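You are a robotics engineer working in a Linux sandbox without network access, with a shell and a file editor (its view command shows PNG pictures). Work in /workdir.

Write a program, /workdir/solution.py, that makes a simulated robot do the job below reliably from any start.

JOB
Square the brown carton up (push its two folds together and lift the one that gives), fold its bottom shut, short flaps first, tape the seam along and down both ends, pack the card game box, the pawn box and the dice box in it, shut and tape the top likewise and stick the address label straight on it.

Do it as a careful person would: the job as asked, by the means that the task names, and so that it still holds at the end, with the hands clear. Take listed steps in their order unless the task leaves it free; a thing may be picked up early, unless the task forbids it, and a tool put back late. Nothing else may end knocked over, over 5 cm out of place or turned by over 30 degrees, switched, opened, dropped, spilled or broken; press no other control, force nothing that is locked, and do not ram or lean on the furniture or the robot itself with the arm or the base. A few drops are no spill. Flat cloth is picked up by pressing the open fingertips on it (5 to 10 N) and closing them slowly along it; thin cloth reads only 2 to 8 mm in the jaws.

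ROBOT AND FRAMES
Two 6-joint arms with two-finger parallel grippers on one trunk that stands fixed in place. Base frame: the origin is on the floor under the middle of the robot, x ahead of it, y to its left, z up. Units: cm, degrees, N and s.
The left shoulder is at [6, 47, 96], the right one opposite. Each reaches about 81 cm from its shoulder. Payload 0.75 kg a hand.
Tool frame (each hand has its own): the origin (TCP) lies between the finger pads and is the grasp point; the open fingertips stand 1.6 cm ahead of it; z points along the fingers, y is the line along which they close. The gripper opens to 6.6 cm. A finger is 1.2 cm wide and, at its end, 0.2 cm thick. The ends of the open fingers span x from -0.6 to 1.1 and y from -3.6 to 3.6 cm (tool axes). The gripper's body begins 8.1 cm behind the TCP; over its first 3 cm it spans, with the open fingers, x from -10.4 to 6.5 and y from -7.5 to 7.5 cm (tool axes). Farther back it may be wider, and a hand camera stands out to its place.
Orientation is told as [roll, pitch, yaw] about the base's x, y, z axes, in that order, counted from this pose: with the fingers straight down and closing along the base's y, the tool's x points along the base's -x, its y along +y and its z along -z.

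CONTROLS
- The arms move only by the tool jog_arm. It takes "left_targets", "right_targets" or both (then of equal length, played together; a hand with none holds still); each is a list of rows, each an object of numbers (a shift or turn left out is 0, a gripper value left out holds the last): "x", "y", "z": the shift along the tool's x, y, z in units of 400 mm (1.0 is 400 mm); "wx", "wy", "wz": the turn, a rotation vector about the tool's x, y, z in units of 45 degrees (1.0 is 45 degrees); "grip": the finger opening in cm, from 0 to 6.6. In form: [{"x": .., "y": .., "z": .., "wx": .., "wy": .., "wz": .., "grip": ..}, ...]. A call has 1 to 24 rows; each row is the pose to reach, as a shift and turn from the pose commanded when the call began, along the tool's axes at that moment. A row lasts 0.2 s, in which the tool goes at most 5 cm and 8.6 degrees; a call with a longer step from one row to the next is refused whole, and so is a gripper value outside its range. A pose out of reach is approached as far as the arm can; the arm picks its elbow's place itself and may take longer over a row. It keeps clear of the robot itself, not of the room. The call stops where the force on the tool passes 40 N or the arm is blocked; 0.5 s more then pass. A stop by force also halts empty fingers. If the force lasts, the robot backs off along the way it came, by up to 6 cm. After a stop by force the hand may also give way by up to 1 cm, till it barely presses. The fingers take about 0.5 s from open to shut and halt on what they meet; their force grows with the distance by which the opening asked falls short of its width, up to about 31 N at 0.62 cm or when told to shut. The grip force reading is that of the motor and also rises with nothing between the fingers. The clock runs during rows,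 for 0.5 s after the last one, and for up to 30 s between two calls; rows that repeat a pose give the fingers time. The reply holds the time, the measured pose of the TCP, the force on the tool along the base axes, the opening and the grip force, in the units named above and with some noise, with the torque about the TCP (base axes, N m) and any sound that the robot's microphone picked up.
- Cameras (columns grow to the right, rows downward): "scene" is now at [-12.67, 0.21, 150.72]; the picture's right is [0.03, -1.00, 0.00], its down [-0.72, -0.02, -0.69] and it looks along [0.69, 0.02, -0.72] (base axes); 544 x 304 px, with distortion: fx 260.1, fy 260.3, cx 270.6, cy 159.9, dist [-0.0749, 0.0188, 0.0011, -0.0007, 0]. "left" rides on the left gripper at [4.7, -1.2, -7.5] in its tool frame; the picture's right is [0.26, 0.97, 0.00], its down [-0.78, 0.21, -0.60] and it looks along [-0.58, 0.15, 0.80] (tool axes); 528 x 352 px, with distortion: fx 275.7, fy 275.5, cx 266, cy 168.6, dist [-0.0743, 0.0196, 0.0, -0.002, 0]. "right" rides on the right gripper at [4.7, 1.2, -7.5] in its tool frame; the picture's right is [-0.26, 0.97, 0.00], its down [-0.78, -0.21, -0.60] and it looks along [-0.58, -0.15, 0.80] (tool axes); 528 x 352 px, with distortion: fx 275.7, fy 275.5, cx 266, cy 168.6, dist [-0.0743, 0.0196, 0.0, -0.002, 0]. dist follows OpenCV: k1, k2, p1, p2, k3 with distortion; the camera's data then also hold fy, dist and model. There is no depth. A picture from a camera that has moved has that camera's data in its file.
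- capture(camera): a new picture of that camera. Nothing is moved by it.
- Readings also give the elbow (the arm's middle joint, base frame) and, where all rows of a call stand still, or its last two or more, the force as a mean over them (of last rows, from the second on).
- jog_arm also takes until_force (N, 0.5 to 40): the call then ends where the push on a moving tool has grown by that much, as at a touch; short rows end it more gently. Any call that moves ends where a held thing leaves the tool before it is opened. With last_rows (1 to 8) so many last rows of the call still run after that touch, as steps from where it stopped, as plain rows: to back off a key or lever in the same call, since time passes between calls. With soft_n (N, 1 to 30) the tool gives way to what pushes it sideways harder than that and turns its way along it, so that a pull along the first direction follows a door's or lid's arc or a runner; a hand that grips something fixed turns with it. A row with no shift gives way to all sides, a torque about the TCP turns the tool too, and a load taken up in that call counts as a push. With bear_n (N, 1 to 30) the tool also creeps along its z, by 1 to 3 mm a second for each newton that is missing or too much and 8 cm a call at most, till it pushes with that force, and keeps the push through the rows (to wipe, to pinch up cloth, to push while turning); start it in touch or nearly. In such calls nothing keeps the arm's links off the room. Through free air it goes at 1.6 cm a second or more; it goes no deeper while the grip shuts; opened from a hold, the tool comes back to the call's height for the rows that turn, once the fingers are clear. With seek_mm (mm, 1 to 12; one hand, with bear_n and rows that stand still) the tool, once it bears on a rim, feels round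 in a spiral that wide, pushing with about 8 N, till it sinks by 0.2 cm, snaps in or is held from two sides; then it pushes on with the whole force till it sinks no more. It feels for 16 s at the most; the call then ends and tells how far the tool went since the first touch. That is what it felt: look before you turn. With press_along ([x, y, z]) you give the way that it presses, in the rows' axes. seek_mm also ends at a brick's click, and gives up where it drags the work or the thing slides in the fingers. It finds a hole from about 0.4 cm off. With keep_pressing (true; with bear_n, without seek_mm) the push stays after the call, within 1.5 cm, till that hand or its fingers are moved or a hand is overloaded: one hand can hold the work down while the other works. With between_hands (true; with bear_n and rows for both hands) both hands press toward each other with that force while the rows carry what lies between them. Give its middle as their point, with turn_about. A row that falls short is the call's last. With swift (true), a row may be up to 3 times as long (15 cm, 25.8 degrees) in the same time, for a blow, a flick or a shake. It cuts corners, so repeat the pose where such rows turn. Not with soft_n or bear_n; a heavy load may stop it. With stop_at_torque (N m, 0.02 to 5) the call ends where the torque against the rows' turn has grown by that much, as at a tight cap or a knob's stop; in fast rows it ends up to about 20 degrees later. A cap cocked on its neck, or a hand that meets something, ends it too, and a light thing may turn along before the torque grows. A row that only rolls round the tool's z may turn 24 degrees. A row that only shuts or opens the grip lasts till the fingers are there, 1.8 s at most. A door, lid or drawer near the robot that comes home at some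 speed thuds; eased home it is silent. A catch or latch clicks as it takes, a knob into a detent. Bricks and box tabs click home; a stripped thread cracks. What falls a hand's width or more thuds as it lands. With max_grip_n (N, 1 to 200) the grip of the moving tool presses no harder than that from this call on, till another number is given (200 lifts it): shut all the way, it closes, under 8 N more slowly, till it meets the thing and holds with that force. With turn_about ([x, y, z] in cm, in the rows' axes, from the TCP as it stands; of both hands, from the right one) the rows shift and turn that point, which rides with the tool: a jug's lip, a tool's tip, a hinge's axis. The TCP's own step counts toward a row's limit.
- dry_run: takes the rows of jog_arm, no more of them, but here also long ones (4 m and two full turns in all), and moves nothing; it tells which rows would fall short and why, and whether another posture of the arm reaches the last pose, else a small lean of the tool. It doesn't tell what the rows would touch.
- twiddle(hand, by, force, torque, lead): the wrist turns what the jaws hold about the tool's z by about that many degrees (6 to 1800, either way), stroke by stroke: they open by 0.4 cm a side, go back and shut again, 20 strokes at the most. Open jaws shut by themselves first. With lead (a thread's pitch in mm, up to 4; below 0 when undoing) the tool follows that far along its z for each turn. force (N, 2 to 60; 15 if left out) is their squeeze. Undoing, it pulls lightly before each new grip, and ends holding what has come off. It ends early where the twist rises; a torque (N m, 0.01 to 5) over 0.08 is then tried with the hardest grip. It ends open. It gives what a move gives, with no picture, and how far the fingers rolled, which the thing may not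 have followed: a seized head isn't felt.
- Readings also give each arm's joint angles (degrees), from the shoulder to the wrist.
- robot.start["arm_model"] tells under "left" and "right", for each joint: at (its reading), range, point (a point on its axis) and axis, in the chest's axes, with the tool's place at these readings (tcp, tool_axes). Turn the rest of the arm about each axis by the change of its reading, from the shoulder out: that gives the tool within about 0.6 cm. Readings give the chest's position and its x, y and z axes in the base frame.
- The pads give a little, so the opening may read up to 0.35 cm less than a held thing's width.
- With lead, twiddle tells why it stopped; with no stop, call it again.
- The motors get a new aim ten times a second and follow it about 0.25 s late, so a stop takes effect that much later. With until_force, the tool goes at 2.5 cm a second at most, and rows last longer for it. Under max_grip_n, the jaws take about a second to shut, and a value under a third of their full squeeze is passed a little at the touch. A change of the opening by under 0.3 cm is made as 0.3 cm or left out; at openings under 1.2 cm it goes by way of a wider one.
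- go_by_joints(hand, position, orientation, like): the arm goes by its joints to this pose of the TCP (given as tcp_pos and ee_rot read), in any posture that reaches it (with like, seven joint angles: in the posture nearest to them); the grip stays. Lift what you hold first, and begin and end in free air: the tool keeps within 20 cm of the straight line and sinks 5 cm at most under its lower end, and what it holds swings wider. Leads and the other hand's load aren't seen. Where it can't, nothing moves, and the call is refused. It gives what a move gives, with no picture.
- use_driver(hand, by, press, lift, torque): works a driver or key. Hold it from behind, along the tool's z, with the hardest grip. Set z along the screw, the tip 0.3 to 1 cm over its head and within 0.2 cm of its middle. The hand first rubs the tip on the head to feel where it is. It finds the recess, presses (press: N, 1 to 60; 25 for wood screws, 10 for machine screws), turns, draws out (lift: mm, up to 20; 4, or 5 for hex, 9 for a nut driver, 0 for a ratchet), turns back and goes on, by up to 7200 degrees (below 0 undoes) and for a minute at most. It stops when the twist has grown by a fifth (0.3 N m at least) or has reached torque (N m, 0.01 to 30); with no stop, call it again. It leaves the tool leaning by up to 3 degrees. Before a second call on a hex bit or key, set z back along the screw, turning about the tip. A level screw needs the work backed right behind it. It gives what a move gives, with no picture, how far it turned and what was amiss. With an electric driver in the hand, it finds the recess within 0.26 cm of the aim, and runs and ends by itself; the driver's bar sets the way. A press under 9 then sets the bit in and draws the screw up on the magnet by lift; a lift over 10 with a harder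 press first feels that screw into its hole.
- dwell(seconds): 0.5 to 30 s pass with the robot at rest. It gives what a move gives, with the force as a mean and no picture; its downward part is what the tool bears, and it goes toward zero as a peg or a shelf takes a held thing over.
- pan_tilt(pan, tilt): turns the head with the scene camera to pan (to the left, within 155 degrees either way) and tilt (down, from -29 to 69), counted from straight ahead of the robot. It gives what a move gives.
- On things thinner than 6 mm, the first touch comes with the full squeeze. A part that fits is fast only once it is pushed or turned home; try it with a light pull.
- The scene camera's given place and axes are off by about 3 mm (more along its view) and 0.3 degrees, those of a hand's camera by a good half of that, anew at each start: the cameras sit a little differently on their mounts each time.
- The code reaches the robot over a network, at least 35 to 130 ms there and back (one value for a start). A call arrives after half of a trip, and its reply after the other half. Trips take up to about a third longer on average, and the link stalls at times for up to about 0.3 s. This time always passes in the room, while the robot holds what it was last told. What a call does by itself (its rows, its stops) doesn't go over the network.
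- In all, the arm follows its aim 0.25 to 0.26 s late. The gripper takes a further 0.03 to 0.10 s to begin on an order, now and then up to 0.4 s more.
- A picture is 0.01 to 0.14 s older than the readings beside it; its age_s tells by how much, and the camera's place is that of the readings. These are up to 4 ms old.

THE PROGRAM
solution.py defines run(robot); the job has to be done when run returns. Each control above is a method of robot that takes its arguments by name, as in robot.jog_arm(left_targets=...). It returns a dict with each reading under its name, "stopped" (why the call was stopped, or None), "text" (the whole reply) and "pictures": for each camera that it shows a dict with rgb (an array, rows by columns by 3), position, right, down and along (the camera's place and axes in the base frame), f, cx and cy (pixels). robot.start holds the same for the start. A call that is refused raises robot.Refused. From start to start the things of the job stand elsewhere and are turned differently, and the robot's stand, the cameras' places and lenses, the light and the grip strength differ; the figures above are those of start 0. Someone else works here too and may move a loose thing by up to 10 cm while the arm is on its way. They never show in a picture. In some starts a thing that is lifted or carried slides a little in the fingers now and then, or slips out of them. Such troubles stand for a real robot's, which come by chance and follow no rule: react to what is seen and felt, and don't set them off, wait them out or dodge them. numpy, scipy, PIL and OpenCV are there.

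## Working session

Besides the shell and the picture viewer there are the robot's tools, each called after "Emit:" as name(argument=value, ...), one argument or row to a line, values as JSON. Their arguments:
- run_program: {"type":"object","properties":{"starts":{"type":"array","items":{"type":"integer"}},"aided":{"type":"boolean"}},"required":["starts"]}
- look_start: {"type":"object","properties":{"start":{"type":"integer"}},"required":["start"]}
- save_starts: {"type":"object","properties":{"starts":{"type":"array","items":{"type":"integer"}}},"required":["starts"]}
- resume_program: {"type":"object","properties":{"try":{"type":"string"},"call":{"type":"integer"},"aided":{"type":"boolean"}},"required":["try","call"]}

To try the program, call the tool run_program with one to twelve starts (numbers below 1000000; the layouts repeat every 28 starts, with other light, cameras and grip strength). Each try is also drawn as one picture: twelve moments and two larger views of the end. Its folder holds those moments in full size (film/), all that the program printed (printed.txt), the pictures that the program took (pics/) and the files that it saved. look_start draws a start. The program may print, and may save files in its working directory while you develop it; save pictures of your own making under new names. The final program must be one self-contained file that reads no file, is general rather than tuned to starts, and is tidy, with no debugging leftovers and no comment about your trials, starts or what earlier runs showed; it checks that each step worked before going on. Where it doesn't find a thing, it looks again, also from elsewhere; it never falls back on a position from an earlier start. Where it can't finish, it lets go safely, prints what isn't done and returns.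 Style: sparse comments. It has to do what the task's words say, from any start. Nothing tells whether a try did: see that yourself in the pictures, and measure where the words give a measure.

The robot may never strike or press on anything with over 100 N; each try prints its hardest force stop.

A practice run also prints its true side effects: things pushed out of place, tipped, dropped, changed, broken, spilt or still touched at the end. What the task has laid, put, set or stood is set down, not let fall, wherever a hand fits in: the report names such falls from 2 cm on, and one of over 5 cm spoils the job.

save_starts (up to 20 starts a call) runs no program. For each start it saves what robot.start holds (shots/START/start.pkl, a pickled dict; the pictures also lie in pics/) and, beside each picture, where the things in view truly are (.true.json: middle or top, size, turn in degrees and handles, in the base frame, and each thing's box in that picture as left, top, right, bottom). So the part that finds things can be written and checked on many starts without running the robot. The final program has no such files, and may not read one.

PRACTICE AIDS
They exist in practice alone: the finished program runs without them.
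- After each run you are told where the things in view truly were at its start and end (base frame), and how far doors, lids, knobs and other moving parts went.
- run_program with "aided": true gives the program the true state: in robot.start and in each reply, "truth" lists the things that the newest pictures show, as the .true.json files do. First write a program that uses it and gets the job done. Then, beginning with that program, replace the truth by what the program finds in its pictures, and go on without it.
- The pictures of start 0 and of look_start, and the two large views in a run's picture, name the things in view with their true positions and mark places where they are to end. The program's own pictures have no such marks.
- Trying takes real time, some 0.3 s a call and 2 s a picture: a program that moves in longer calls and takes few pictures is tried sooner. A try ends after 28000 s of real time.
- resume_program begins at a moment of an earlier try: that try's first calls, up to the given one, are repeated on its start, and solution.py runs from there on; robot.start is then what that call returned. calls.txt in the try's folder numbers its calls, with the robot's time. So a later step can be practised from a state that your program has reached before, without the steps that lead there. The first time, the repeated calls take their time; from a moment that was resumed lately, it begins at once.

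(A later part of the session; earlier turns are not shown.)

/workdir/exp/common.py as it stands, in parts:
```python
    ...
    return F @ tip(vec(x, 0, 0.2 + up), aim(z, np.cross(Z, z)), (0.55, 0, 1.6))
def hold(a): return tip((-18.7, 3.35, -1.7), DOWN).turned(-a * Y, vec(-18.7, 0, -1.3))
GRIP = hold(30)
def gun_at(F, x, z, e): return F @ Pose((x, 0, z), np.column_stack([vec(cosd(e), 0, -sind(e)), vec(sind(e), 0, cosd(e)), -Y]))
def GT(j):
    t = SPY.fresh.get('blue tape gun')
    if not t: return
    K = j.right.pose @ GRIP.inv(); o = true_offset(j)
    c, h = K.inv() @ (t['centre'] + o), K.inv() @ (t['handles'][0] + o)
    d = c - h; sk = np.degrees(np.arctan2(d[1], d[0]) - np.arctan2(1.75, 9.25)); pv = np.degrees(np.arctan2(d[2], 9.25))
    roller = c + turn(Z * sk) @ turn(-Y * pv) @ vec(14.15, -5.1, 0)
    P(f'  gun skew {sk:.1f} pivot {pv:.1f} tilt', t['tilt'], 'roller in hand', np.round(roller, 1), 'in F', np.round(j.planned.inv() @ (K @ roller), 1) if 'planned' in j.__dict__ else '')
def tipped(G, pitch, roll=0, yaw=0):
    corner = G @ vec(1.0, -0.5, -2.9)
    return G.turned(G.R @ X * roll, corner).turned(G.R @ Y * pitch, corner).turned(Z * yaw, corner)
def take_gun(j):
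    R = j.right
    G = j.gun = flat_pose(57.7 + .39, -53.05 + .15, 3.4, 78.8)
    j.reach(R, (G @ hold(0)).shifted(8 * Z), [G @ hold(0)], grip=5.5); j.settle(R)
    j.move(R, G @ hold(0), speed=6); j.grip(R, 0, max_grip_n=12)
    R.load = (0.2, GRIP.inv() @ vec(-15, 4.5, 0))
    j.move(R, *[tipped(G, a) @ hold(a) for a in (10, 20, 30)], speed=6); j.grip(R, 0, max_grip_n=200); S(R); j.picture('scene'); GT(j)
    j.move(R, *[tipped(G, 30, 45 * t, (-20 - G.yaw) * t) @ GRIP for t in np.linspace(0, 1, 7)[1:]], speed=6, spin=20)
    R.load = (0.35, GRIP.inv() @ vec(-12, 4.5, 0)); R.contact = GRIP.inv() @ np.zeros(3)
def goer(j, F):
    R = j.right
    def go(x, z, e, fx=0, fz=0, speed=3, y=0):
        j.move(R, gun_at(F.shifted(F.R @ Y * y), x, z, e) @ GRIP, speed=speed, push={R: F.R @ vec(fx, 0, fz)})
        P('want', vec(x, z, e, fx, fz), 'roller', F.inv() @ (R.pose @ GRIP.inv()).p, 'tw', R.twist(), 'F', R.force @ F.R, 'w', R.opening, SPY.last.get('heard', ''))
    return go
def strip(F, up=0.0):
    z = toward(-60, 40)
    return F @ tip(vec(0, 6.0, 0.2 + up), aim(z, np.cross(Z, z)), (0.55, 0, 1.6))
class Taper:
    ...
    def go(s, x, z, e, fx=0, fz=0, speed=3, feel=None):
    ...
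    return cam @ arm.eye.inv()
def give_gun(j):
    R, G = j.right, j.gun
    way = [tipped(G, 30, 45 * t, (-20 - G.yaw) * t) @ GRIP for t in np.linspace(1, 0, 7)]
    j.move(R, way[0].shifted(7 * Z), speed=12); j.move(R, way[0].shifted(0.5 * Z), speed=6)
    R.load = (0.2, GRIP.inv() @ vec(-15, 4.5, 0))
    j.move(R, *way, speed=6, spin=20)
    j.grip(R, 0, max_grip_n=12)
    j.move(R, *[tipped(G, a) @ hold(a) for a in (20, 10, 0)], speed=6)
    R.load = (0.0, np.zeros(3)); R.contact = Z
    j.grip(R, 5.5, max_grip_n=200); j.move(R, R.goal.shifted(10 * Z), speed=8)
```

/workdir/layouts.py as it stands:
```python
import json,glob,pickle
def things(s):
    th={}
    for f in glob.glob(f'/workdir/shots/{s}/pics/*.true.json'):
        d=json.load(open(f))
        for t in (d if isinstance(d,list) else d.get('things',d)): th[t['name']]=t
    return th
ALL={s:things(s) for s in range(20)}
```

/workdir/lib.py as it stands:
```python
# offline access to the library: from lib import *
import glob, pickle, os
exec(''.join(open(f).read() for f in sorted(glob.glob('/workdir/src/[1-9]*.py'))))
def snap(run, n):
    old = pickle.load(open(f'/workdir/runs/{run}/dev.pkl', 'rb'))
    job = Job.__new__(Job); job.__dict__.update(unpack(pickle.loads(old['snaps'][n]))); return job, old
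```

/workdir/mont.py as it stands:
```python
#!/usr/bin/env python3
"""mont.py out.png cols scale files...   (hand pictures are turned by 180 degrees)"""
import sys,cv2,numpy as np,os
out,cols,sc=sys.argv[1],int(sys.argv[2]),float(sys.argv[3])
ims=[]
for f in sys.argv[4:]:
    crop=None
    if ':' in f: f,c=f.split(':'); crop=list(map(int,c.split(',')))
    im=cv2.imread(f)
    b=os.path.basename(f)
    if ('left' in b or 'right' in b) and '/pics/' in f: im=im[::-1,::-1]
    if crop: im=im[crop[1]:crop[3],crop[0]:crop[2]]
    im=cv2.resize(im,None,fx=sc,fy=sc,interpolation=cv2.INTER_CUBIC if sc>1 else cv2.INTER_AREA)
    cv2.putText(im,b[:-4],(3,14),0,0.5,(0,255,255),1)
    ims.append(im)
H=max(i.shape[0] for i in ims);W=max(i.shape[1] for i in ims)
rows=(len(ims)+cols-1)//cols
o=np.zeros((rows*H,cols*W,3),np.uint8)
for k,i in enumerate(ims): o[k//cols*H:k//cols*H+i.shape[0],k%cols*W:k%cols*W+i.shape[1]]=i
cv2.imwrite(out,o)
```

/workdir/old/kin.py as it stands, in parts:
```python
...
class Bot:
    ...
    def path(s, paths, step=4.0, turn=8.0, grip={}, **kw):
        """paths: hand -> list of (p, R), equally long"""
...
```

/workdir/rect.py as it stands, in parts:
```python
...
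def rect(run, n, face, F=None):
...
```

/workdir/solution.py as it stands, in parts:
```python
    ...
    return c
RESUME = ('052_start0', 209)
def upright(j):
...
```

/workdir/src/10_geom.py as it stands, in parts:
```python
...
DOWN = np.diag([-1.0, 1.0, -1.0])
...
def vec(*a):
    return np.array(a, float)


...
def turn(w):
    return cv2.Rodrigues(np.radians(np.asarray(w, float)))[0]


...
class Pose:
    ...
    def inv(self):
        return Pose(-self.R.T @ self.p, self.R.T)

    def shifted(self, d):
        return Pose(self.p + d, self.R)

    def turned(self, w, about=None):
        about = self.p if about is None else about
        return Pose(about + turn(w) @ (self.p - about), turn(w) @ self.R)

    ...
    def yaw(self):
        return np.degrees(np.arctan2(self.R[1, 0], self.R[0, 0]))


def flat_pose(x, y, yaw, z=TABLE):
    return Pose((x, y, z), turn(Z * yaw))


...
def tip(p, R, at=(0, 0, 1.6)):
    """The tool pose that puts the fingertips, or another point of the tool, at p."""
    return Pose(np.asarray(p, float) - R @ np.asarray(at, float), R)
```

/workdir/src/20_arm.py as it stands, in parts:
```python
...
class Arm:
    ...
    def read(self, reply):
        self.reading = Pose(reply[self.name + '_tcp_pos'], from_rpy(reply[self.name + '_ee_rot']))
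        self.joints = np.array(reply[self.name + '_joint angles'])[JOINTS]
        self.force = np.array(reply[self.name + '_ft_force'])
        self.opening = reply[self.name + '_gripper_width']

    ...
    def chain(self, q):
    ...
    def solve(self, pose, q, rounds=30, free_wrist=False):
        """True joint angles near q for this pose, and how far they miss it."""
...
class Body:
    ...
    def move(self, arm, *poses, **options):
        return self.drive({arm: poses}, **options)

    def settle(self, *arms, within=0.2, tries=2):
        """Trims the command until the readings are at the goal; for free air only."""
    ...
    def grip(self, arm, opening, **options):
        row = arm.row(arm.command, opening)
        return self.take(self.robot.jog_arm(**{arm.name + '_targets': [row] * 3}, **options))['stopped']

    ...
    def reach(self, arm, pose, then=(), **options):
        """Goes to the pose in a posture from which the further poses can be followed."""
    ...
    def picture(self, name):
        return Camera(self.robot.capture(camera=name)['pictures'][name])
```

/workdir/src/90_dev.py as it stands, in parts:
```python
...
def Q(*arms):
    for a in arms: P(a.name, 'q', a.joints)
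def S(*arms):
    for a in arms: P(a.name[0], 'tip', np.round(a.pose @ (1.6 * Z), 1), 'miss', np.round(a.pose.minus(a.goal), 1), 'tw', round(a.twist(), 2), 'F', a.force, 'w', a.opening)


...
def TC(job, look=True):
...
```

```bash
cd /workdir && cat > tmp/r.py <<'E'
import sys; sys.path.insert(0,'/workdir')
from lib import *
exec(open('/workdir/exp/common.py').read())
j,d=snap('052_start0',209); R=j.right
print(R.limits.T, j.planned.p, j.planned.yaw)
for al in (30,42):
  for cx,cy,az,zt in ((41.8,-14.8,-22,94),(46,-12,-22,94),(46,-12,-40,94),(46,-12,-40,86.3),(46,-12,-22,86.3)):
    F=flat_pose(cx,cy,az,zt); print('alpha',al,cx,cy,az,zt)
    q=R.goal_joints
    out=''
    for x,z,e in ((12.6,-5,98),(12.6,0,98),(10,1.5,75),(0,1.5,75),(-10,1.5,75),(-11,1.5,55),(-11,1.5,35),(-12.6,0,20),(-12.6,-5,20),(-12.6,-5,5),(-12.6,-5,45)):
        q,m=R.solve(gun_at(F,x,z,e)@hold(al),q,rounds=100); out+=f'{e}:{np.round(q).astype(int).tolist()}'.replace(' ','')+('!' if m>.3 else '')+' '
    print(out)
E
python3 tmp/r.py
```

```text
[[-175. -104.    2. -175. -105. -175.]
 [ 175.   70.  178.  175.  126.  175.]] [ 41.74 -14.83  93.97] -21.994788573096
alpha 30 41.8 -14.8 -22 94
98:[10,27,68,59,64,109] 98:[10,27,58,56,69,118] 75:[22,3,89,49,45,103] 75:[35,-9,103,40,34,116] 75:[53,-17,110,13,26,148] 55:[76,-17,117,-57,29,175]! 35:[92,-9,122,-88,47,175]! 20:[102,4,124,-99,62,175]! 20:[102,11,127,-104,64,175]! 5:[106,25,125,-108,77,175]! 45:[88,-8,127,-92,39,175]! 
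alpha 30 46 -12 -22 94
98:[13,39,47,55,66,119] 98:[13,43,30,52,74,130] 75:[24,13,76,46,46,108] 75:[35,1,92,39,35,117] 75:[50,-7,101,18,27,142] 55:[70,-10,109,-51,24,175]! 35:[84,-4,116,-90,40,175]! 20:[94,7,119,-104,56,175]! 20:[94,14,122,-110,59,175]! 5:[98,27,121,-115,72,175]! 45:[81,-2,120,-95,32,175]! 
alpha 30 46 -12 -40 94
98:[12,20,79,57,45,117] 98:[12,19,71,50,51,127] 75:[29,4,87,23,30,136] 75:[44,0,93,-4,26,168] 75:[60,0,92,-31,31,175]! 55:[75,7,90,-63,45,175]! 35:[85,17,88,-80,58,175]! 20:[91,29,86,-89,67,175]! 20:[91,33,88,-92,67,175]! 5:[93,44,84,-99,75,175]! 45:[83,16,95,-80,51,175]! 
alpha 30 46 -12 -40 86.3
98:[12,24,88,70,39,100] 98:[12,21,83,61,43,111] 75:[29,6,99,40,18,117] 75:[44,2,105,-9,12,173] 75:[60,3,104,-51,20,175]! 55:[75,10,100,-77,40,175]! 35:[85,22,96,-88,56,175]! 20:[91,36,89,-94,67,175]! 20:[91,42,89,-96,68,175]! 5:[93,54,82,-101,76,175]! 45:[83,23,101,-91,50,175]! 
alpha 30 46 -12 -22 86.3
98:[13,40,59,61,59,105] 98:[13,39,52,57,64,114] 75:[24,15,88,59,37,91] 75:[35,3,104,58,26,95] 75:[50,-5,113,37,13,122] 55:[70,-5,120,-87,18,175]! 35:[84,4,124,-108,42,175]! 20:[94,18,123,-113,60,175]! 20:[94,26,123,-117,64,175]! 5:[98,40,118,-118,77,175]! 45:[81,7,127,-117,37,175]! 
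alpha 42 41.8 -14.8 -22 94
98:[13,32,53,44,73,123] 98:[13,35,38,42,82,132] 75:[26,6,79,28,53,123] 75:[39,-6,92,17,46,138] 75:[56,-12,99,-2,43,162] 55:[79,-12,106,-46,46,175]! 35:[95,-4,112,-74,59,175]! 20:[104,9,114,-86,71,175]! 20:[104,15,117,-89,71,175]! 5:[108,29,115,-95,82,175]! 45:[91,-4,117,-72,50,175]! 
alpha 42 46 -12 -22 94
98:[15,57,7,41,88,139] 98:[15,52,7,40,91,142]! 75:[30,68,4,32,123,175]! 75:[29,68,4,67,123,175]! 75:[33,68,4,83,117,175]! 55:[43,68,4,82,123,175]! 35:[82,68,4,5,123,175]! 20:[97,68,4,-90,115,50]! 20:[97,68,4,-91,115,48]! 5:[100,68,4,-93,105,15]! 45:[65,68,4,-38,123,44]! 
alpha 42 46 -12 -40 94
98:[13,24,65,38,58,135] 98:[13,25,54,35,66,142] 75:[31,9,75,6,47,152] 75:[46,5,80,-9,46,172] 75:[60,6,79,-23,51,175]! 55:[76,13,76,-50,61,175]! 35:[86,23,74,-69,71,175]! 20:[92,36,71,-79,79,175]! 20:[92,39,74,-81,78,175]! 5:[94,51,69,-89,85,175]! 45:[83,22,82,-65,63,175]! 
alpha 42 46 -12 -40 86.3
98:[13,26,77,45,47,124] 98:[13,24,70,40,54,131] 75:[31,9,89,8,32,150] 75:[46,5,94,-13,32,175]! 75:[60,6,93,-30,37,175]! 55:[76,15,89,-58,52,175]! 35:[86,27,83,-73,67,175]! 20:[92,42,75,-82,77,175]! 20:[92,47,76,-83,76,175]! 5:[94,61,67,-90,85,175]! 45:[83,27,89,-72,58,175]! 
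alpha 42 46 -12 -22 86.3
98:[15,45,44,44,69,122] 98:[15,48,30,42,78,130] 75:[27,16,79,32,43,117] 75:[38,5,95,23,34,130] 75:[53,-2,104,3,29,156] 55:[73,-2,111,-57,32,175]! 35:[88,7,115,-86,50,175]! 20:[97,21,114,-95,66,175]! 20:[97,28,114,-99,67,175]! 5:[100,43,109,-102,80,175]! 45:[84,8,118,-87,41,175]! 
```

```bash
cd /workdir && cat > exp/b.py <<'E'
def experiment(j):
    L, R = j.left, j.right
    F = j.planned
    t = Taper(j, F); go = t.go
    go(3, 1.4, 85, 0, -6)
    j.move(L, L.goal.shifted(2 * Z), strip(F, 2), grip=4, speed=10); j.move(L, strip(F), push={L: -12 * Z}, speed=5)
    x = 3
    for e in (90, 95, 100, 105, 110, 115, 120, 125):
        go(x, 1.4, e, 0, -5)
        if 'snap' in t.heard: break
        if e in (100, 110, 120): x -= 1.83; go(x, 1.4, e, -1, -5)
        if 'snap' in t.heard: break
    j.picture('scene'); GT(j); j.picture('left')
    go(x, 1.4, 75, 0, -5); t.heard = []
    for k in range(2): x -= 1.83; go(x, 1.4, 75, -1, -6)
    if not t.heard: go(x, 4, 75); go(x, 1.4, 75, 0, -6)
    for k in range(2): x -= 1.83; go(max(x, -10), 1.4, 75, -1, -6)
    TC(j); GT(j); j.picture('left')
    for z in (4, 7, 10, 13): go(max(x, -10), z, 85, speed=6)
    j.picture('scene'); j.picture('left')
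E
./mk exp/b.py 052_start0 209
```

```text
NEAR 223 arms 2.3 finger gun
NEAR 226 arms 2.4 d405 gun
NEAR 227 arms 2.4 d405 gun
NEAR 228 arms 2.4 d405 gun
NEAR 230 arms 1.8 d405 gun
NEAR 231 arms 2.2 d405 gun
NEAR 236 arms 1.9 d405 gun
NEAR 237 arms 1.9 d405 gun
ok time 44
right [ 12. -19.  74.  14.  27. 108.] [ 54.  21. 112.  66.  73. 146.]
left [ 50.  34.  56.   1.  35. -54.] [64. 44. 65. 34. 44. -7.]
```

Emit:
resume_program(
  try="052_start0",
  call=209,
  aided=true,
)

```text
start 0: the program ran to its end; ended at 326 s after 30 calls; force stops 0; side effects: swap carton front bottom is still touched; swap gun is still touched; picture: runs/053_start0/film.png
truly, at the start (base frame, cm): card game box middle [38.0, 9.3, 77.0], turned -94.0 degrees; brown carton inside top [42.0, -8.8, 84.2], turned -97.0 degrees; pawn box middle [53.7, 5.5, 77.4], turned -16.0 degrees; dice box middle [33.9, 17.3, 76.9], turned -115.0 degrees; address label middle [60.5, 16.8, 83.4], turned -97.0 degrees; brown carton front bottom flap middle [37.4, -8.3, 76.1], turned to 0.0 degrees (shut 90.0, open 0.0); brown carton left bottom flap middle [38.1, -5.3, 76.7], turned to 0.0 degrees (shut 90.0, open 0.0); brown carton back bottom flap middle [35.6, -24.2, 77.0], turned to 0.0 degrees (shut 90.0, open 0.0); brown carton left wall middle [46.8, -6.3, 76.7], turned to 2.0 degrees (shut 90.0, open 0.0); brown carton back wall middle [44.6, -25.2, 77.0], turned to 178.0 degrees (shut 90.0, open 0.0); packing board middle [47.5, -17.5, 75.4], turned -97.0 degrees; label feeder middle [63.1, 16.5, 79.6], turned -97.0 degrees; brown carton left top flap middle [55.5, -7.3, 76.7], turned to 0.0 degrees (shut 90.0, open 0.0); brown carton front top flap middle [55.5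, -10.4, 76.1], turned to 0.0 degrees (shut 90.0, open 0.0); brown carton back top flap middle [53.7, -26.2, 77.0], turned to 0.0 degrees (shut 90.0, open 0.0)
truly, at the end (base frame, cm): brown carton middle [44.8, -7.5, 89.0], turned 158.0 degrees; card game box middle [38.0, 9.3, 77.0], turned -94.0 degrees; brown carton inside top [41.8, -15.0, 93.5], turned 158.0 degrees; pawn box middle [54.8, 5.1, 77.4], turned -13.0 degrees; dice box middle [33.9, 17.3, 76.9], turned -115.0 degrees; address label middle [60.5, 16.8, 83.4], turned -97.0 degrees; brown carton front bottom flap middle [43.3, -11.2, 94.1], turned to 90.4 degrees (shut 90.0, open 0.0); blue tape gun middle [35.4, -13.0, 121.3], turned -33.0 degrees; brown carton right bottom flap middle [34.8, -12.4, 93.3], turned to 95.3 degrees (shut 90.0, open 0.0); brown carton back bottom flap middle [39.6, -18.6, 94.1], turned to 90.4 degrees (shut 90.0, open 0.0); brown carton right wall middle [31.1, -10.7, 89.0], turned to 87.6 degrees (shut 90.0, open 0.0); brown carton front top flap middle [44.8, -7.5, 79.9], turned to 0.8 degrees (shut 90.0, open 0.0); brown carton back wall middle [38.1, -22.4, 89.0], turned to 92.4 degrees (shut 90.0, open 0.0); brown carton right top flap middle [31.1, -10.7, 80.3], turned to 0.0 degrees (shut 90.0, open 0.0); packing board middle [47.5, -17.5, 75.4], turned -97.0 degrees; label feeder middle [63.1, 16.5, 79.6], turned -97.0 degrees
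truly, parts that move: brown carton front bottom flap turns from 90 (shut) to 0 (open) degrees: 0 at the start, 0 to 90.4 on the way, 90.4 at the end; brown carton left bottom flap turns from 90 (shut) to 0 (open) degrees: 0 at the start, 0 to 94.5 on the way, 94.5 at the end; brown carton back bottom flap turns from 90 (shut) to 0 (open) degrees: 0 at the start, 0 to 90.5 on the way, 90.4 at the end; brown carton left wall turns from 90 (shut) to 0 (open) degrees: 2 at the start, 2 to 87.6 on the way, 87.6 at the end; brown carton back wall turns from 90 (shut) to 0 (open) degrees: 178 at the start, 92.4 to 178 on the way, 92.4 at the end; brown carton left top flap turns from 90 (shut) to 0 (open) degrees: 0 at the start, 0 to 0 on the way, -0 at the end; brown carton front top flap turns from 90 (shut) to 0 (open) degrees: 0 at the start, 0 to 0.9 on the way, 0.8 at the end; brown carton back top flap turns from 90 (shut) to 0 (open) degrees: 0 at the start, 0 to 0.5 on the way, 0.4 at the end
```

```bash
cd /workdir && ./lg | sed -E 's/  +/ /g' | tr '\n' '|'; python3 mont.py tmp/m.png 3 1.1 $(ls runs/053_start0/pics/*.png | tail -5)
```

```text
runs/053_start0|[210] 3.0 -0.1 1.7 e85 Fz3 |[213] 3.2 -0.1 1.7 e89 Fz2 |[214] 3.3 -0.1 1.7 e94 Fz4 |[215] 3.2 0.0 1.6 e99 Fz2 |[216] 0.6 0.0 1.6 e100 Fz4 rip|[217] 0.8 0.2 1.5 e105 Fz1 |[218] 1.1 0.0 1.4 e110 Fz1 |[219] -1.2 -0.1 1.4 e110 Fz2 rip|[220] -0.9 0.0 1.2 e115 Fz-1 |[221] -0.8 -0.1 1.1 e119 Fz0 rip|[222] -2.8 -0.1 1.2 e119 Fz2 rip|[223] -2.7 -0.1 1.1 e124 Fz1 w2.2 |[224] gun skew -2.3 pivot 0.6 tilt 89 roller in hand [-0. -0.8 0.1] in F [-3.3 -0.2 1.5]|[227] -3.9 -0.1 1.6 e77 Fz6 w2.28 |[228] -5.4 -0.2 1.5 e76 Fz7 |[229] -6.8 -0.4 1.5 e75 Fz5 rip|[230] -8.5 -0.4 1.5 e75 Fz6 |[231] -10.5 -0.3 1.5 e76 Fz7 rip|[232]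 C [ 41.8 -14.8 89. ] yaw -22.0 z [-0. 0. -1.] th 87.6 bottom l=94 r=96 f=90 b=90 top l=-0 r=0 f=1|[232] gun skew -0.6 pivot 1.7 tilt 90 roller in hand [-0. -0.2 0.4] in F [-10.7 -0.7 1.5]|[234] -10.1 -0.2 3.9 e85 Fz-6 |[235] -10.1 -0.2 6.9 e85 Fz-8 |[236] -10.1 -0.1 9.9 e85 Fz-7 |[237] SOUND heard: snap|[237] -10.1 -0.3 12.9 e85 Fz-8 snap|[239] real time 107.02|
```

View /workdir/tmp/m.png

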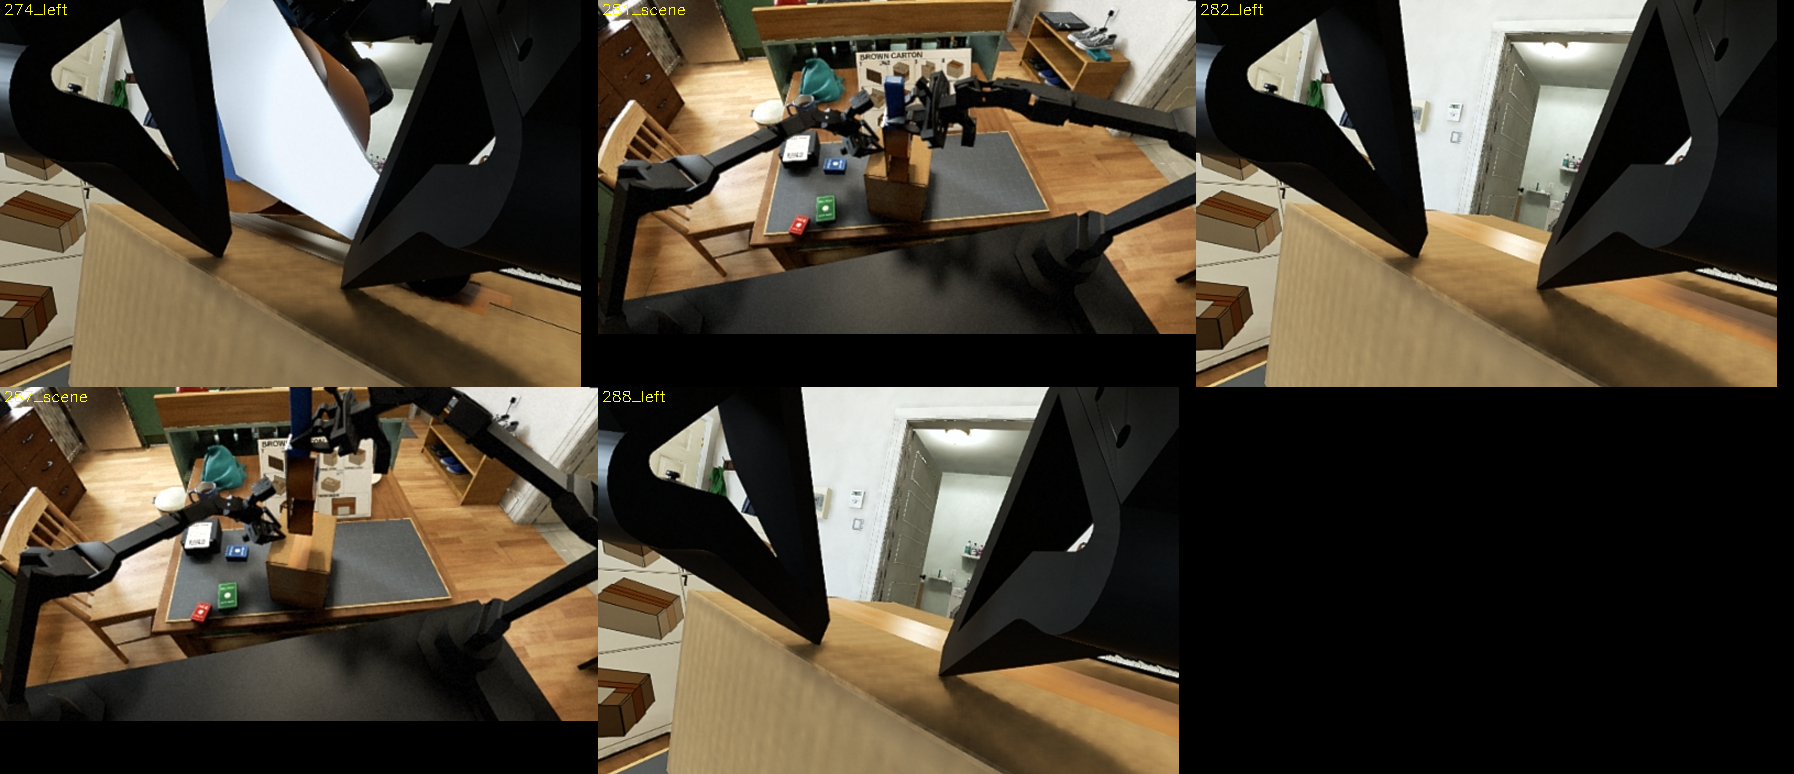

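```bash
cd /workdir
python3 - <<'E'
from rect import *
a=rect('053_start0',238,'top'); b=rect('053_start0',239,'top')
im=cv2.imread(sorted(glob.glob('runs/053_start0/pics/*scene.png'))[-1])[110:230,220:330]
c=cv2.resize(im,(596,650),interpolation=cv2.INTER_CUBIC)
cv2.imwrite('tmp/m.png',np.hstack([a,b,c]))
d=snap('053_start0',239)[1]
print([(e['n'],e['clock'],e.get('heard','')) for e in d['log'] if e['n']>=226 and e['n']<233])
E
```

```text
Traceback (most recent call last):
  File "<stdin>", line 7, in <module>
KeyError: 'clock'
```

View /workdir/tmp/m.png

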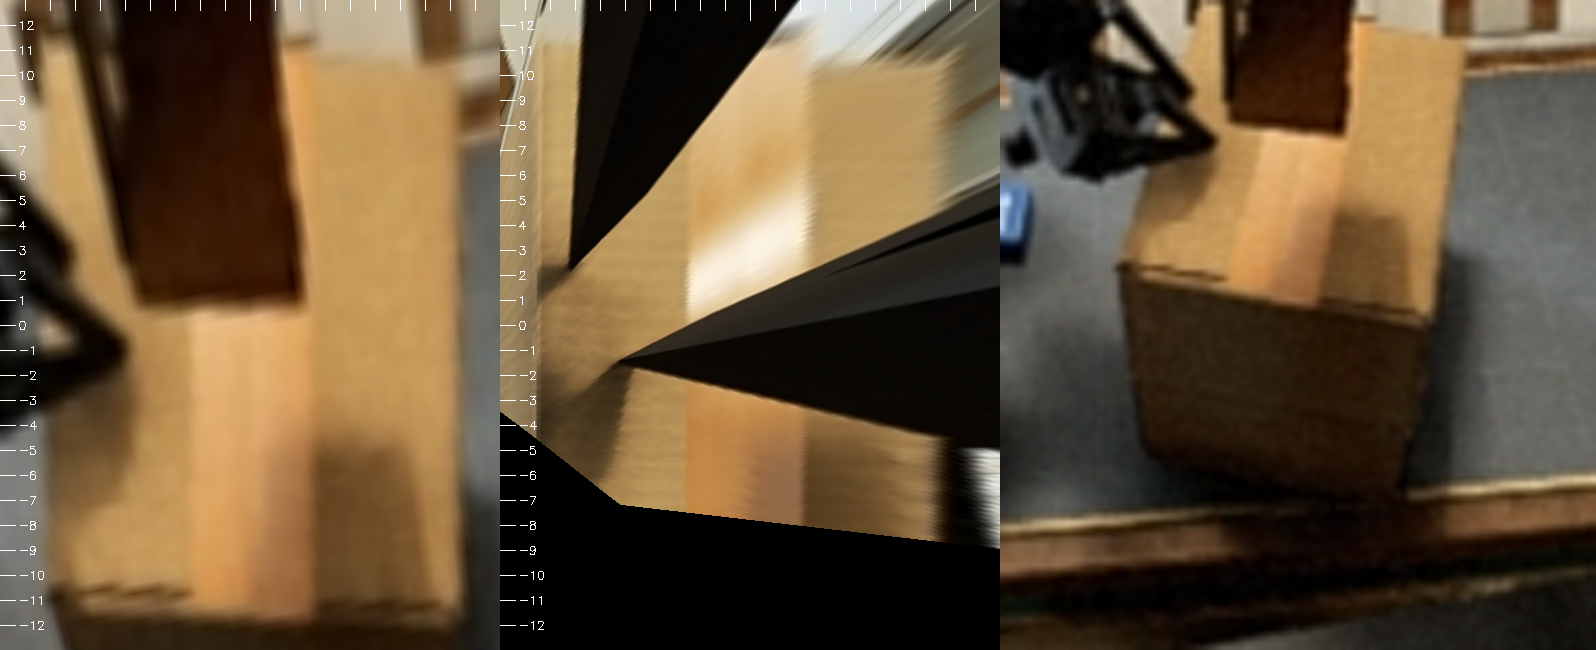

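```bash
cd /workdir && cat shape.py; cat > tmp/r.py <<'E'
import sys; sys.path.insert(0,'/workdir')
from lib import *
exec(open('/workdir/exp/common.py').read())
j,d=snap('052_start0',209); R=j.right
def hold(a): return tip((-18.7, 3.35, -1.7), turn(180*Z)@DOWN).turned(-a * Y, vec(-18.7, 0, -1.3))
for al in (40,48):
  for cx,cy,az,zt in ((42,-15,-22,94),(42,-15,-35,94),(45,-18,-35,94),(45,-18,-35,86.3),(47,-18,-45,94)):
    F=flat_pose(cx,cy,az,zt); print('alpha',al,cx,cy,az,zt)
    q=vec(10,27,68,59,64,-70)
    out=''
    for x,z,e in ((12.6,-5,95),(12.6,1.5,92),(10,1.5,75),(-10,1.5,65),(-12.6,1,38),(-12.6,-5,38),(-17,-8,60)):
        q,m=R.solve(gun_at(F,x,z,e)@hold(al),q,rounds=100); out+=f'{e}:{np.round(q).astype(int).tolist()}'.replace(' ','')+('!' if m>.3 else '')+' '
    print(out)
from layouts import ALL
for s in range(20):
    t=ALL[s]; t={x['name']:x for x in t} if isinstance(t,list) else t
    b=t['packing board']; B=flat_pose(*b['centre'][:2],b['yaw']+90); h=B@(flat_pose(-.5,-31.6,10,0)@vec(-4.55,-1.75,0))
    e=[B@vec(-19,y,0) for y in (-10,10)]
    print(s,b['centre'][:2],B.yaw.round(),'handle',h[:2].round(),'yaw-az',round(B.yaw+10-np.degrees(np.arctan2(h[1]+47,h[0]-6))),'near edge@-15',round(e[0][0]+(e[1][0]-e[0][0])*(-15-e[0][1])/(e[1][1]-e[0][1]),1))
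E
python3 tmp/r.py
```

```text
# rough point clouds of the arms for offline clearance checks
import numpy as np
from scipy.spatial import cKDTree
def box(x, y, z, step=1.0):
    g = np.stack(np.meshgrid(*(np.linspace(a, b, max(2, int((b - a) / step) + 1)) for a, b in (x, y, z)), indexing='ij'), -1)
    m = np.zeros(g.shape[:3], bool); m[[0, -1]] = True; m[:, [0, -1]] = True; m[:, :, [0, -1]] = True
    return g[m]
FIXED = dict(rail=box((-2.5, 2.5), (-7.6, 7.6), (-10.3, -7.6)), d405=box((-11.5, -6.5), (-3, 3), (-14, -9.5)), mount=box((-7, -2.5), (-1.5, 1.5), (-14, -11)),
             cam=box((2.5, 6.4), (-2.5, 2.5), (-9.5, -7.3)), body=box((-2.5, 2.5), (-3.5, 3.5), (-22, -10.3)))
def hand(w):
    pts = []
    for z in np.arange(1.6, -7.7, -0.6):
        f = min(1, (1.6 - z) / 6.6); hx = 0.55 + 2.25 * f; y0 = w / 2 + 0.07 * (1.6 - z); y1 = y0 + 0.2 + 2.1 * f
        pts += [(x, s * y, z) for s in (-1, 1) for x in np.linspace(-hx, hx, 3 + int(hx)) for y in (y0, y1)]
    return dict(FIXED, finger=np.array(pts))
def tube(a, b, r):
    d = (b - a) / np.linalg.norm(b - a); u = np.cross(d, [0.3, 0.5, 0.8]); u /= np.linalg.norm(u); v = np.cross(d, u)
    return np.array([a + (b - a) * t + r * (np.cos(k) * u + np.sin(k) * v) for t in np.linspace(0, 1, 20) for k in np.arange(8) * np.pi / 4])
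def disc(c, r): return np.array([(c[0] + k * np.cos(a), c[1] + k * np.sin(a), z) for a in np.arange(24) * np.pi / 12 for k, z in ((r, -2.9), (r, 0), (r, 2.6), (r / 2, -2.9))])
GUN = (np.vstack([box((-29.5, -16.5), (2.1, 4.6), (-1.6, 1.6)), disc((-10.5, 6), 5.4), disc((0, 0), 1.2), box((-18, 0), (0, 5), (-2.9, -2.7))]) - (-19.3, 3.35, -0.26)) @ np.array([[-.866, 0, .5], [0, 1, 0], [-.5, 0, -.866]])
def cloud(arm, q, w):
    tool, points, _ = arm.chain(q)
    parts = {k: tool @ v for k, v in hand(w).items()}
    if arm.load[0] > 0.15: parts['gun'] = tool @ GUN
    parts['forearm'] = tube(points[2], tool @ np.array([0, 0, -20.]), 3); parts['upper'] = tube(points[1], points[2], 3.5)
    return parts
def gap(a, b):
    pa, pb = np.vstack(list(a.values())), np.vstack(list(b.values()))
    na, nb = (np.repeat(list(x), [len(v) for v in x.values()]) for x in (a, b))
    d, i = cKDTree(pb).query(pa); k = d.argmin()
    return round(float(d[k]), 1), str(na[k]), str(nb[i[k]])
alpha 40 42 -15 -22 94
95:[13,28,60,45,68,-61] 92:[14,27,49,41,75,-53] 75:[25,5,80,31,51,-60] 65:[66,-14,105,-23,39,-2] 38:[95,-5,113,-73,57,37] 38:[95,-1,120,-81,54,51] 60:[85,-8,119,-62,37,44] 
alpha 40 42 -15 -35 94
95:[12,16,79,43,55,-57] 92:[13,14,68,36,62,-48] 75:[28,0,87,17,44,-41] 65:[71,-5,95,-39,49,20] 38:[93,10,93,-70,68,36] 38:[93,14,100,-74,65,47] 60:[86,5,103,-61,50,49] 
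alpha 40 45 -18 -35 94
95:[7,21,71,44,60,-58] 92:[9,19,60,38,67,-50] 75:[22,3,84,23,46,-49] 65:[64,-8,99,-34,44,13] 38:[88,5,100,-71,63,37] 38:[88,9,107,-77,60,49] 60:[80,1,109,-62,45,48] 
alpha 40 45 -18 -35 86.3
95:[7,23,82,51,51,-70] 92:[9,19,76,44,55,-61] 75:[22,4,97,31,33,-59] 65:[64,-6,111,-46,33,28] 38:[88,10,109,-79,59,52] 38:[88,17,113,-85,58,64] 60:[80,8,117,-77,39,68] 
alpha 40 47 -18 -45 94
95:[7,16,78,41,52,-52] 92:[8,15,67,33,60,-43] 75:[24,2,84,10,43,-33] 65:[64,1,88,-41,51,22] 38:[83,17,83,-69,69,33] 38:[83,20,90,-73,66,44] 60:[77,12,94,-59,52,48] 
alpha 48 42 -15 -22 94
95:[15,32,49,36,77,-53] 92:[16,34,32,33,87,-45] 75:[28,8,73,20,59,-50] 65:[68,-11,98,-24,51,-2] 38:[96,-1,105,-66,65,31] 38:[96,2,113,-71,61,43] 60:[86,-5,113,-51,46,34] 
alpha 48 42 -15 -35 94
95:[13,19,70,33,64,-47] 92:[15,19,57,28,72,-40] 75:[30,3,79,7,54,-32] 65:[72,-1,87,-35,60,16] 38:[93,15,84,-64,76,31] 38:[93,18,92,-67,72,40] 60:[86,9,95,-51,58,40] 
alpha 48 45 -18 -35 94
95:[9,25,61,34,69,-49] 92:[11,25,48,30,78,-42] 75:[24,6,76,12,56,-39] 65:[65,-4,90,-31,56,9] 38:[89,9,92,-65,72,31] 38:[89,12,100,-68,67,41] 60:[81,4,102,-51,53,38] 
alpha 48 45 -18 -35 86.3
95:[9,26,74,39,57,-59] 92:[11,22,68,33,63,-52] 75:[24,6,91,15,42,-44] 65:[65,-3,104,-38,44,20] 38:[89,14,101,-70,66,44] 38:[89,19,106,-74,63,55] 60:[81,9,110,-61,45,53] 
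alpha 48 47 -18 -45 94
95:[8,20,68,31,62,-43] 92:[10,20,55,25,71,-35] 75:[26,6,75,3,55,-26] 65:[64,6,78,-36,63,17] 38:[83,22,73,-63,78,27] 38:[83,25,81,-65,74,37] 60:[77,15,86,-50,61,39] 
0 [47.5, -17.5] -7.0 handle [ 39. -51.] yaw-az 10 near edge@-15 28.7
1 [48.4, -22.1] -14.0 handle [ 36. -54.] yaw-az 9 near edge@-15 30.6
2 [52.9, -4.9] 15.0 handle [ 57. -39.] yaw-az 16 near edge@-15 35.9
3 [50.4, -20.2] 5.0 handle [ 49. -55.] yaw-az 25 near edge@-15 30.9
4 [45.1, -7.5] 4.0 handle [ 43. -42.] yaw-az 6 near edge@-15 26.6
5 [44.8, -22.7] 2.0 handle [ 41. -57.] yaw-az 28 near edge@-15 25.5
6 [47.6, -11.9] 7.0 handle [ 47. -46.] yaw-az 16 near edge@-15 28.8
7 [48.3, -12.9] 6.0 handle [ 47. -47.] yaw-az 16 near edge@-15 29.4
8 [48.6, -18.1] -4.0 handle [ 42. -52.] yaw-az 14 near edge@-15 29.8
9 [47.0, -24.5] -4.0 handle [ 40. -58.] yaw-az 24 near edge@-15 28.6
10 [49.9, -15.4] 11.0 handle [ 52. -50.] yaw-az 24 near edge@-15 30.5
11 [44.7, -23.1] -6.0 handle [ 36. -57.] yaw-az 21 near edge@-15 26.4
12 [49.8, -10.0] -10.0 handle [ 39. -43.] yaw-az -7 near edge@-15 29.6
13 [47.9, -14.5] -11.0 handle [ 37. -47.] yaw-az -1 near edge@-15 28.4
14 [45.1, -22.4] -7.0 handle [ 36. -56.] yaw-az 19 near edge@-15 26.9
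15 [47.5, -9.1] 10.0 handle [ 49. -44.] yaw-az 15 near edge@-15 29.2
16 [49.4, -11.8] 5.0 handle [ 48. -46.] yaw-az 14 near edge@-15 30.6
17 [47.4, -16.6] 6.0 handle [ 46. -51.] yaw-az 22 near edge@-15 28.1
18 [50.5, -23.9] -8.0 handle [ 41. -57.] yaw-az 18 near edge@-15 32.6
19 [49.9, -8.6] -1.0 handle [ 45. -43.] yaw-az 3 near edge@-15 30.8
```

```bash
cd /workdir && python3 - <<'E'
s=open('exp/common.py').read()
s=s.replace("""def hold(a): return tip((-18.7, 3.35, -1.7), DOWN).turned(-a * Y, vec(-18.7, 0, -1.3))
GRIP = hold(30)""","""def hold(a): return tip((-18.7, 3.35, -1.7), turn(180 * Z) @ DOWN).turned(-a * Y, vec(-18.7, 0, -1.3))
ALPHA = 45
GRIP = hold(ALPHA)""")
a=s.index('def take_gun'); b=s.index('def goer')
s=s[:a]+'''def spun(R, q, to):
    return [R.chain(np.r_[q[:5], a])[0].shifted(R.errors[12:]) for a in np.linspace(q[5], to, 9)[1:]]
def take_gun(j):
    R = j.right
    G = j.gun = flat_pose(57.7 + .39, -53.05 + .15, 3.4, 78.8)
    j.reach(R, (G @ hold(0)).shifted(8 * Z), [G @ hold(0)], grip=5.5); j.settle(R)
    j.move(R, G @ hold(0), speed=6); j.grip(R, 0, max_grip_n=12)
    R.load = (0.2, GRIP.inv() @ vec(-15, 4.5, 0))
    j.move(R, *[tipped(G, a) @ hold(a) for a in np.linspace(0, ALPHA, 6)[1:]], speed=6); j.grip(R, 0, max_grip_n=200); S(R); j.picture('scene'); GT(j)
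    R.load = (0.35, GRIP.inv() @ vec(-12, 4.5, 0)); R.contact = GRIP.inv() @ np.zeros(3)
    j.move(R, R.goal.shifted(7 * Z), speed=8); j.lifted = R.goal_joints
    j.move(R, *spun(R, R.goal_joints, -65), spin=40); j.picture('scene'); GT(j)
'''+s[b:]
a=s.index('def give_gun')
s=s[:a]+'''def give_gun(j):
    R, G = j.right, j.gun
    way = spun(R, j.lifted, -65)[::-1] + [(tipped(G, ALPHA) @ GRIP).shifted(7 * Z)]
    j.move(R, way[0], speed=12); j.move(R, *way[1:], spin=40)
    j.move(R, (tipped(G, ALPHA) @ GRIP).shifted(0.2 * Z), speed=6)
    R.load = (0.2, GRIP.inv() @ vec(-15, 4.5, 0))
    j.grip(R, 0, max_grip_n=12)
    j.move(R, *[tipped(G, a) @ hold(a) for a in np.linspace(ALPHA, 0, 6)[1:]], speed=6)
    R.load = (0.0, np.zeros(3)); R.contact = Z
    j.grip(R, 5.5, max_grip_n=200); j.move(R, R.goal.shifted(10 * Z), speed=8)
'''
open('exp/common.py','w').write(s)
s=open('shape.py').read()
s=s.replace("- (-19.3, 3.35, -0.26)) @ np.array([[-.866, 0, .5], [0, 1, 0], [-.5, 0, -.866]])","- (-19.55, 3.35, -0.45)) @ np.array([[.707, 0, .707], [0, -1, 0], [.707, 0, -.707]])")
open('shape.py','w').write(s)
E
python3 -c "
from lib import *
exec(open('exp/common.py').read()); print(GRIP.p, GRIP.R)"
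cat > exp/b.py <<'E'
def experiment(j):
    L, R = j.left, j.right
    F = j.planned
    take_gun(j); j.skew = 0.0
    t = Taper(j, F); go = t.go
    j.move(R, gun_at(F.shifted(F.R @ Y * -14), 16, -4, 90) @ GRIP, speed=12); Q(R)
    go(15, -5, 92, speed=10); j.settle(R); TC(j); GT(j); j.picture('right')
    go(12.9, -5, 94)
    for f in (3, 4.5, 5.5, 6.5, 7.5):
        go(12.6, -5, 94, -f, 0, feel=12.6)
        if f > 5: j.picture('scene'); GT(j)
    for z in (-4, -3, -2, -1): go(12.6, z, 94, -6, 0, feel=12.6)
    TC(j); GT(j); j.picture('right')
    go(12.6, -0.5, 94, -1, 0, feel=12.6); go(13.2, -0.2, 92); j.picture('scene'); GT(j)
E
./mk exp/b.py 045_start0 148
```

```text
[-19.55   3.35  -0.45] [[ 0.71 -0.    0.71]
 [-0.   -1.    0.  ]
 [ 0.71 -0.   -0.71]]
NEAR 154 right table -10.9 gun
NEAR 155 right table 0.6 gun
ok time 48
right [ -7. -16.  18.  -1.  39. -77.] [ 16.  45. 129.  49.  99. 170.]
```

Emit:
resume_program(
  try="045_start0",
  call=148,
  aided=true,
)

```text
start 0: the program ran to its end; ended at 263 s after 34 calls; force stops 0; side effects: swap carton back bottom is still touched; swap carton front bottom is still touched; swap gun is still touched; picture: runs/054_start0/film.png
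truly, at the start (base frame, cm): card game box middle [38.0, 9.3, 77.0], turned -94.0 degrees; brown carton inside top [42.0, -8.8, 84.2], turned -97.0 degrees; pawn box middle [53.7, 5.5, 77.4], turned -16.0 degrees; dice box middle [33.9, 17.3, 76.9], turned -115.0 degrees; address label middle [60.5, 16.8, 83.4], turned -97.0 degrees; brown carton front bottom flap middle [37.4, -8.3, 76.1], turned to 0.0 degrees (shut 90.0, open 0.0); brown carton left bottom flap middle [38.1, -5.3, 76.7], turned to 0.0 degrees (shut 90.0, open 0.0); brown carton back bottom flap middle [35.6, -24.2, 77.0], turned to 0.0 degrees (shut 90.0, open 0.0); brown carton left wall middle [46.8, -6.3, 76.7], turned to 2.0 degrees (shut 90.0, open 0.0); brown carton back wall middle [44.6, -25.2, 77.0], turned to 178.0 degrees (shut 90.0, open 0.0); packing board middle [47.5, -17.5, 75.4], turned -97.0 degrees; label feeder middle [63.1, 16.5, 79.6], turned -97.0 degrees; brown carton left top flap middle [55.5, -7.3, 76.7], turned to 0.0 degrees (shut 90.0, open 0.0); brown carton front top flap middle [55.5, -10.4, 76.1], turned to 0.0 degrees (shut 90.0, open 0.0); brown carton back top flap middle [53.7, -26.2, 77.0], turned to 0.0 degrees (shut 90.0, open 0.0)
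truly, at the end (base frame, cm): brown carton middle [44.5, -7.6, 89.0], turned 158.0 degrees; card game box middle [38.0, 9.3, 77.0], turned -94.0 degrees; brown carton inside top [41.4, -15.2, 93.5], turned 158.0 degrees; pawn box middle [54.8, 5.1, 77.4], turned -13.0 degrees; dice box middle [33.9, 17.3, 76.9], turned -115.0 degrees; address label middle [60.5, 16.8, 83.4], turned -97.0 degrees; brown carton right bottom flap middle [34.4, -12.5, 93.3], turned to 96.3 degrees (shut 90.0, open 0.0); brown carton right wall middle [30.7, -10.9, 89.0], turned to 87.6 degrees (shut 90.0, open 0.0); brown carton back bottom flap middle [39.3, -18.8, 94.1], turned to 90.4 degrees (shut 90.0, open 0.0); brown carton front bottom flap middle [43.0, -11.4, 94.1], turned to 90.4 degrees (shut 90.0, open 0.0); blue tape gun middle [58.6, -22.8, 107.4], turned 169.0 degrees; brown carton back wall middle [37.7, -22.5, 89.0], turned to 92.4 degrees (shut 90.0, open 0.0); brown carton right top flap middle [30.8, -10.8, 80.3], turned to 0.0 degrees (shut 90.0, open 0.0); packing board middle [47.5, -17.5, 75.4], turned -97.0 degrees; carton leaflet middle [77.8, -28.3, 88.3], turned -97.0 degrees; label feeder middle [63.1, 16.5, 79.6], turned -97.0 degrees
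truly, parts that move: brown carton front bottom flap turns from 90 (shut) to 0 (open) degrees: 0 at the start, 0 to 90.4 on the way, 90.4 at the end; brown carton left bottom flap turns from 90 (shut) to 0 (open) degrees: 0 at the start, 0 to 94.5 on the way, 94.5 at the end; brown carton back bottom flap turns from 90 (shut) to 0 (open) degrees: 0 at the start, 0 to 90.4 on the way, 90.4 at the end; brown carton left wall turns from 90 (shut) to 0 (open) degrees: 2 at the start, 2 to 87.6 on the way, 87.6 at the end; brown carton back wall turns from 90 (shut) to 0 (open) degrees: 178 at the start, 92.4 to 178 on the way, 92.4 at the end; brown carton left top flap turns from 90 (shut) to 0 (open) degrees: 0 at the start, 0 to 0 on the way, 0 at the end; brown carton front top flap turns from 90 (shut) to 0 (open) degrees: 0 at the start, 0 to 0 on the way, 0 at the end; brown carton back top flap turns from 90 (shut) to 0 (open) degrees: 0 at the start, 0 to 0.7 on the way, 0.6 at the end
```

```bash
cd /workdir && ./lg | sed -E 's/  +/ /g'; python3 mont.py tmp/m.png 3 1.1 $(ls runs/054_start0/pics/*right.png | tail -2) $(ls runs/054_start0/pics/*scene.png | tail -1)
```

```text
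runs/054_start0
[153] r tip [ 46.1 -50.2 90.4] miss [-0.1 0.2 -0.2 0. 0. -0.2] tw -0.02 F [-5. -0.5 -3.9] w 2.17
[154] gun skew -0.7 pivot -1.5 tilt 47 roller in hand [ 0. -0.2 -0.1] in F [ 31.5 -28.4 -15.6]
[158] gun skew -0.5 pivot -1.7 tilt 47 roller in hand [ 0. -0.3 -0.2] in F [ 12. -44.5 -8.4]
[159] right q [ -0.8 15.1 74.7 42.3 76.9 -76.4]
[160] 15.1 -0.1 -5.6 e92 Fz-6 
[163] C [ 41.8 -14.8 89. ] yaw -22.0 z [ 0. 0. -1.] th 87.6 bottom l=94 r=96 f=90 b=90 top r=0 b=1
[163] gun skew -0.4 pivot -1.7 tilt 91 roller in hand [ 0.1 -0.2 -0.2] in F [14.9 0. -5. ]
[165] 12.6 0.0 -5.0 e94 Fz-2 
[166] 12.6 -0.0 -5.0 e93 sk1 N3.3 
[167] 12.6 0.1 -4.8 e92 sk3 N5.0 w2.23 rip
[168] 12.6 0.2 -4.8 e92 sk6 N5.8 w2.3 
[169] gun skew 6.1 pivot -1.7 tilt 92 roller in hand [ 0.5 2. -0.2] in F [12.6 0.5 -5. ]
[170] 12.6 0.2 -4.8 e92 sk8 N8.1 w2.38 
[171] gun skew 7.7 pivot -1.2 tilt 92 roller in hand [ 0.5 2.6 -0.1] in F [12.5 0.3 -5. ]
[172] 12.6 0.5 -4.7 e91 sk10 N9.0 w2.51 
[173] gun skew 9.9 pivot -0.4 tilt 90 roller in hand [0.5 3.5 0.1] in F [12.5 0.3 -4.9]
[174] 12.6 0.2 -3.9 e92 sk12 N8.6 w2.53 
[175] 12.6 0.2 -2.9 e92 sk12 N9.2 w2.55 rip
[176] 12.6 0.2 -1.8 e92 sk13 N8.2 w2.56 
[177] 12.6 0.2 -0.7 e92 sk13 N8.3 w2.58 
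[178] C [ 41.5 -15. 89.1] yaw -22.0 z [ 0. -0. -1.] th 87.6 bottom r=96 f=90 b=90 top r=0
[178] gun skew 12.1 pivot 0.2 tilt 89 roller in hand [0.5 4.3 0.4] in F [12.4 -0.2 -0.9]
[180] 12.6 0.1 -0.1 e94 sk12 N1.9 w2.56 
[181] 14.0 -0.4 -0.2 e91 Fz-0 w2.37 
[182] gun skew 7.4 pivot -0.7 tilt 90 roller in hand [0.6 2.6 0.2] in F [12.4 -0.7 -0.1]
[182] real time 154.56
```

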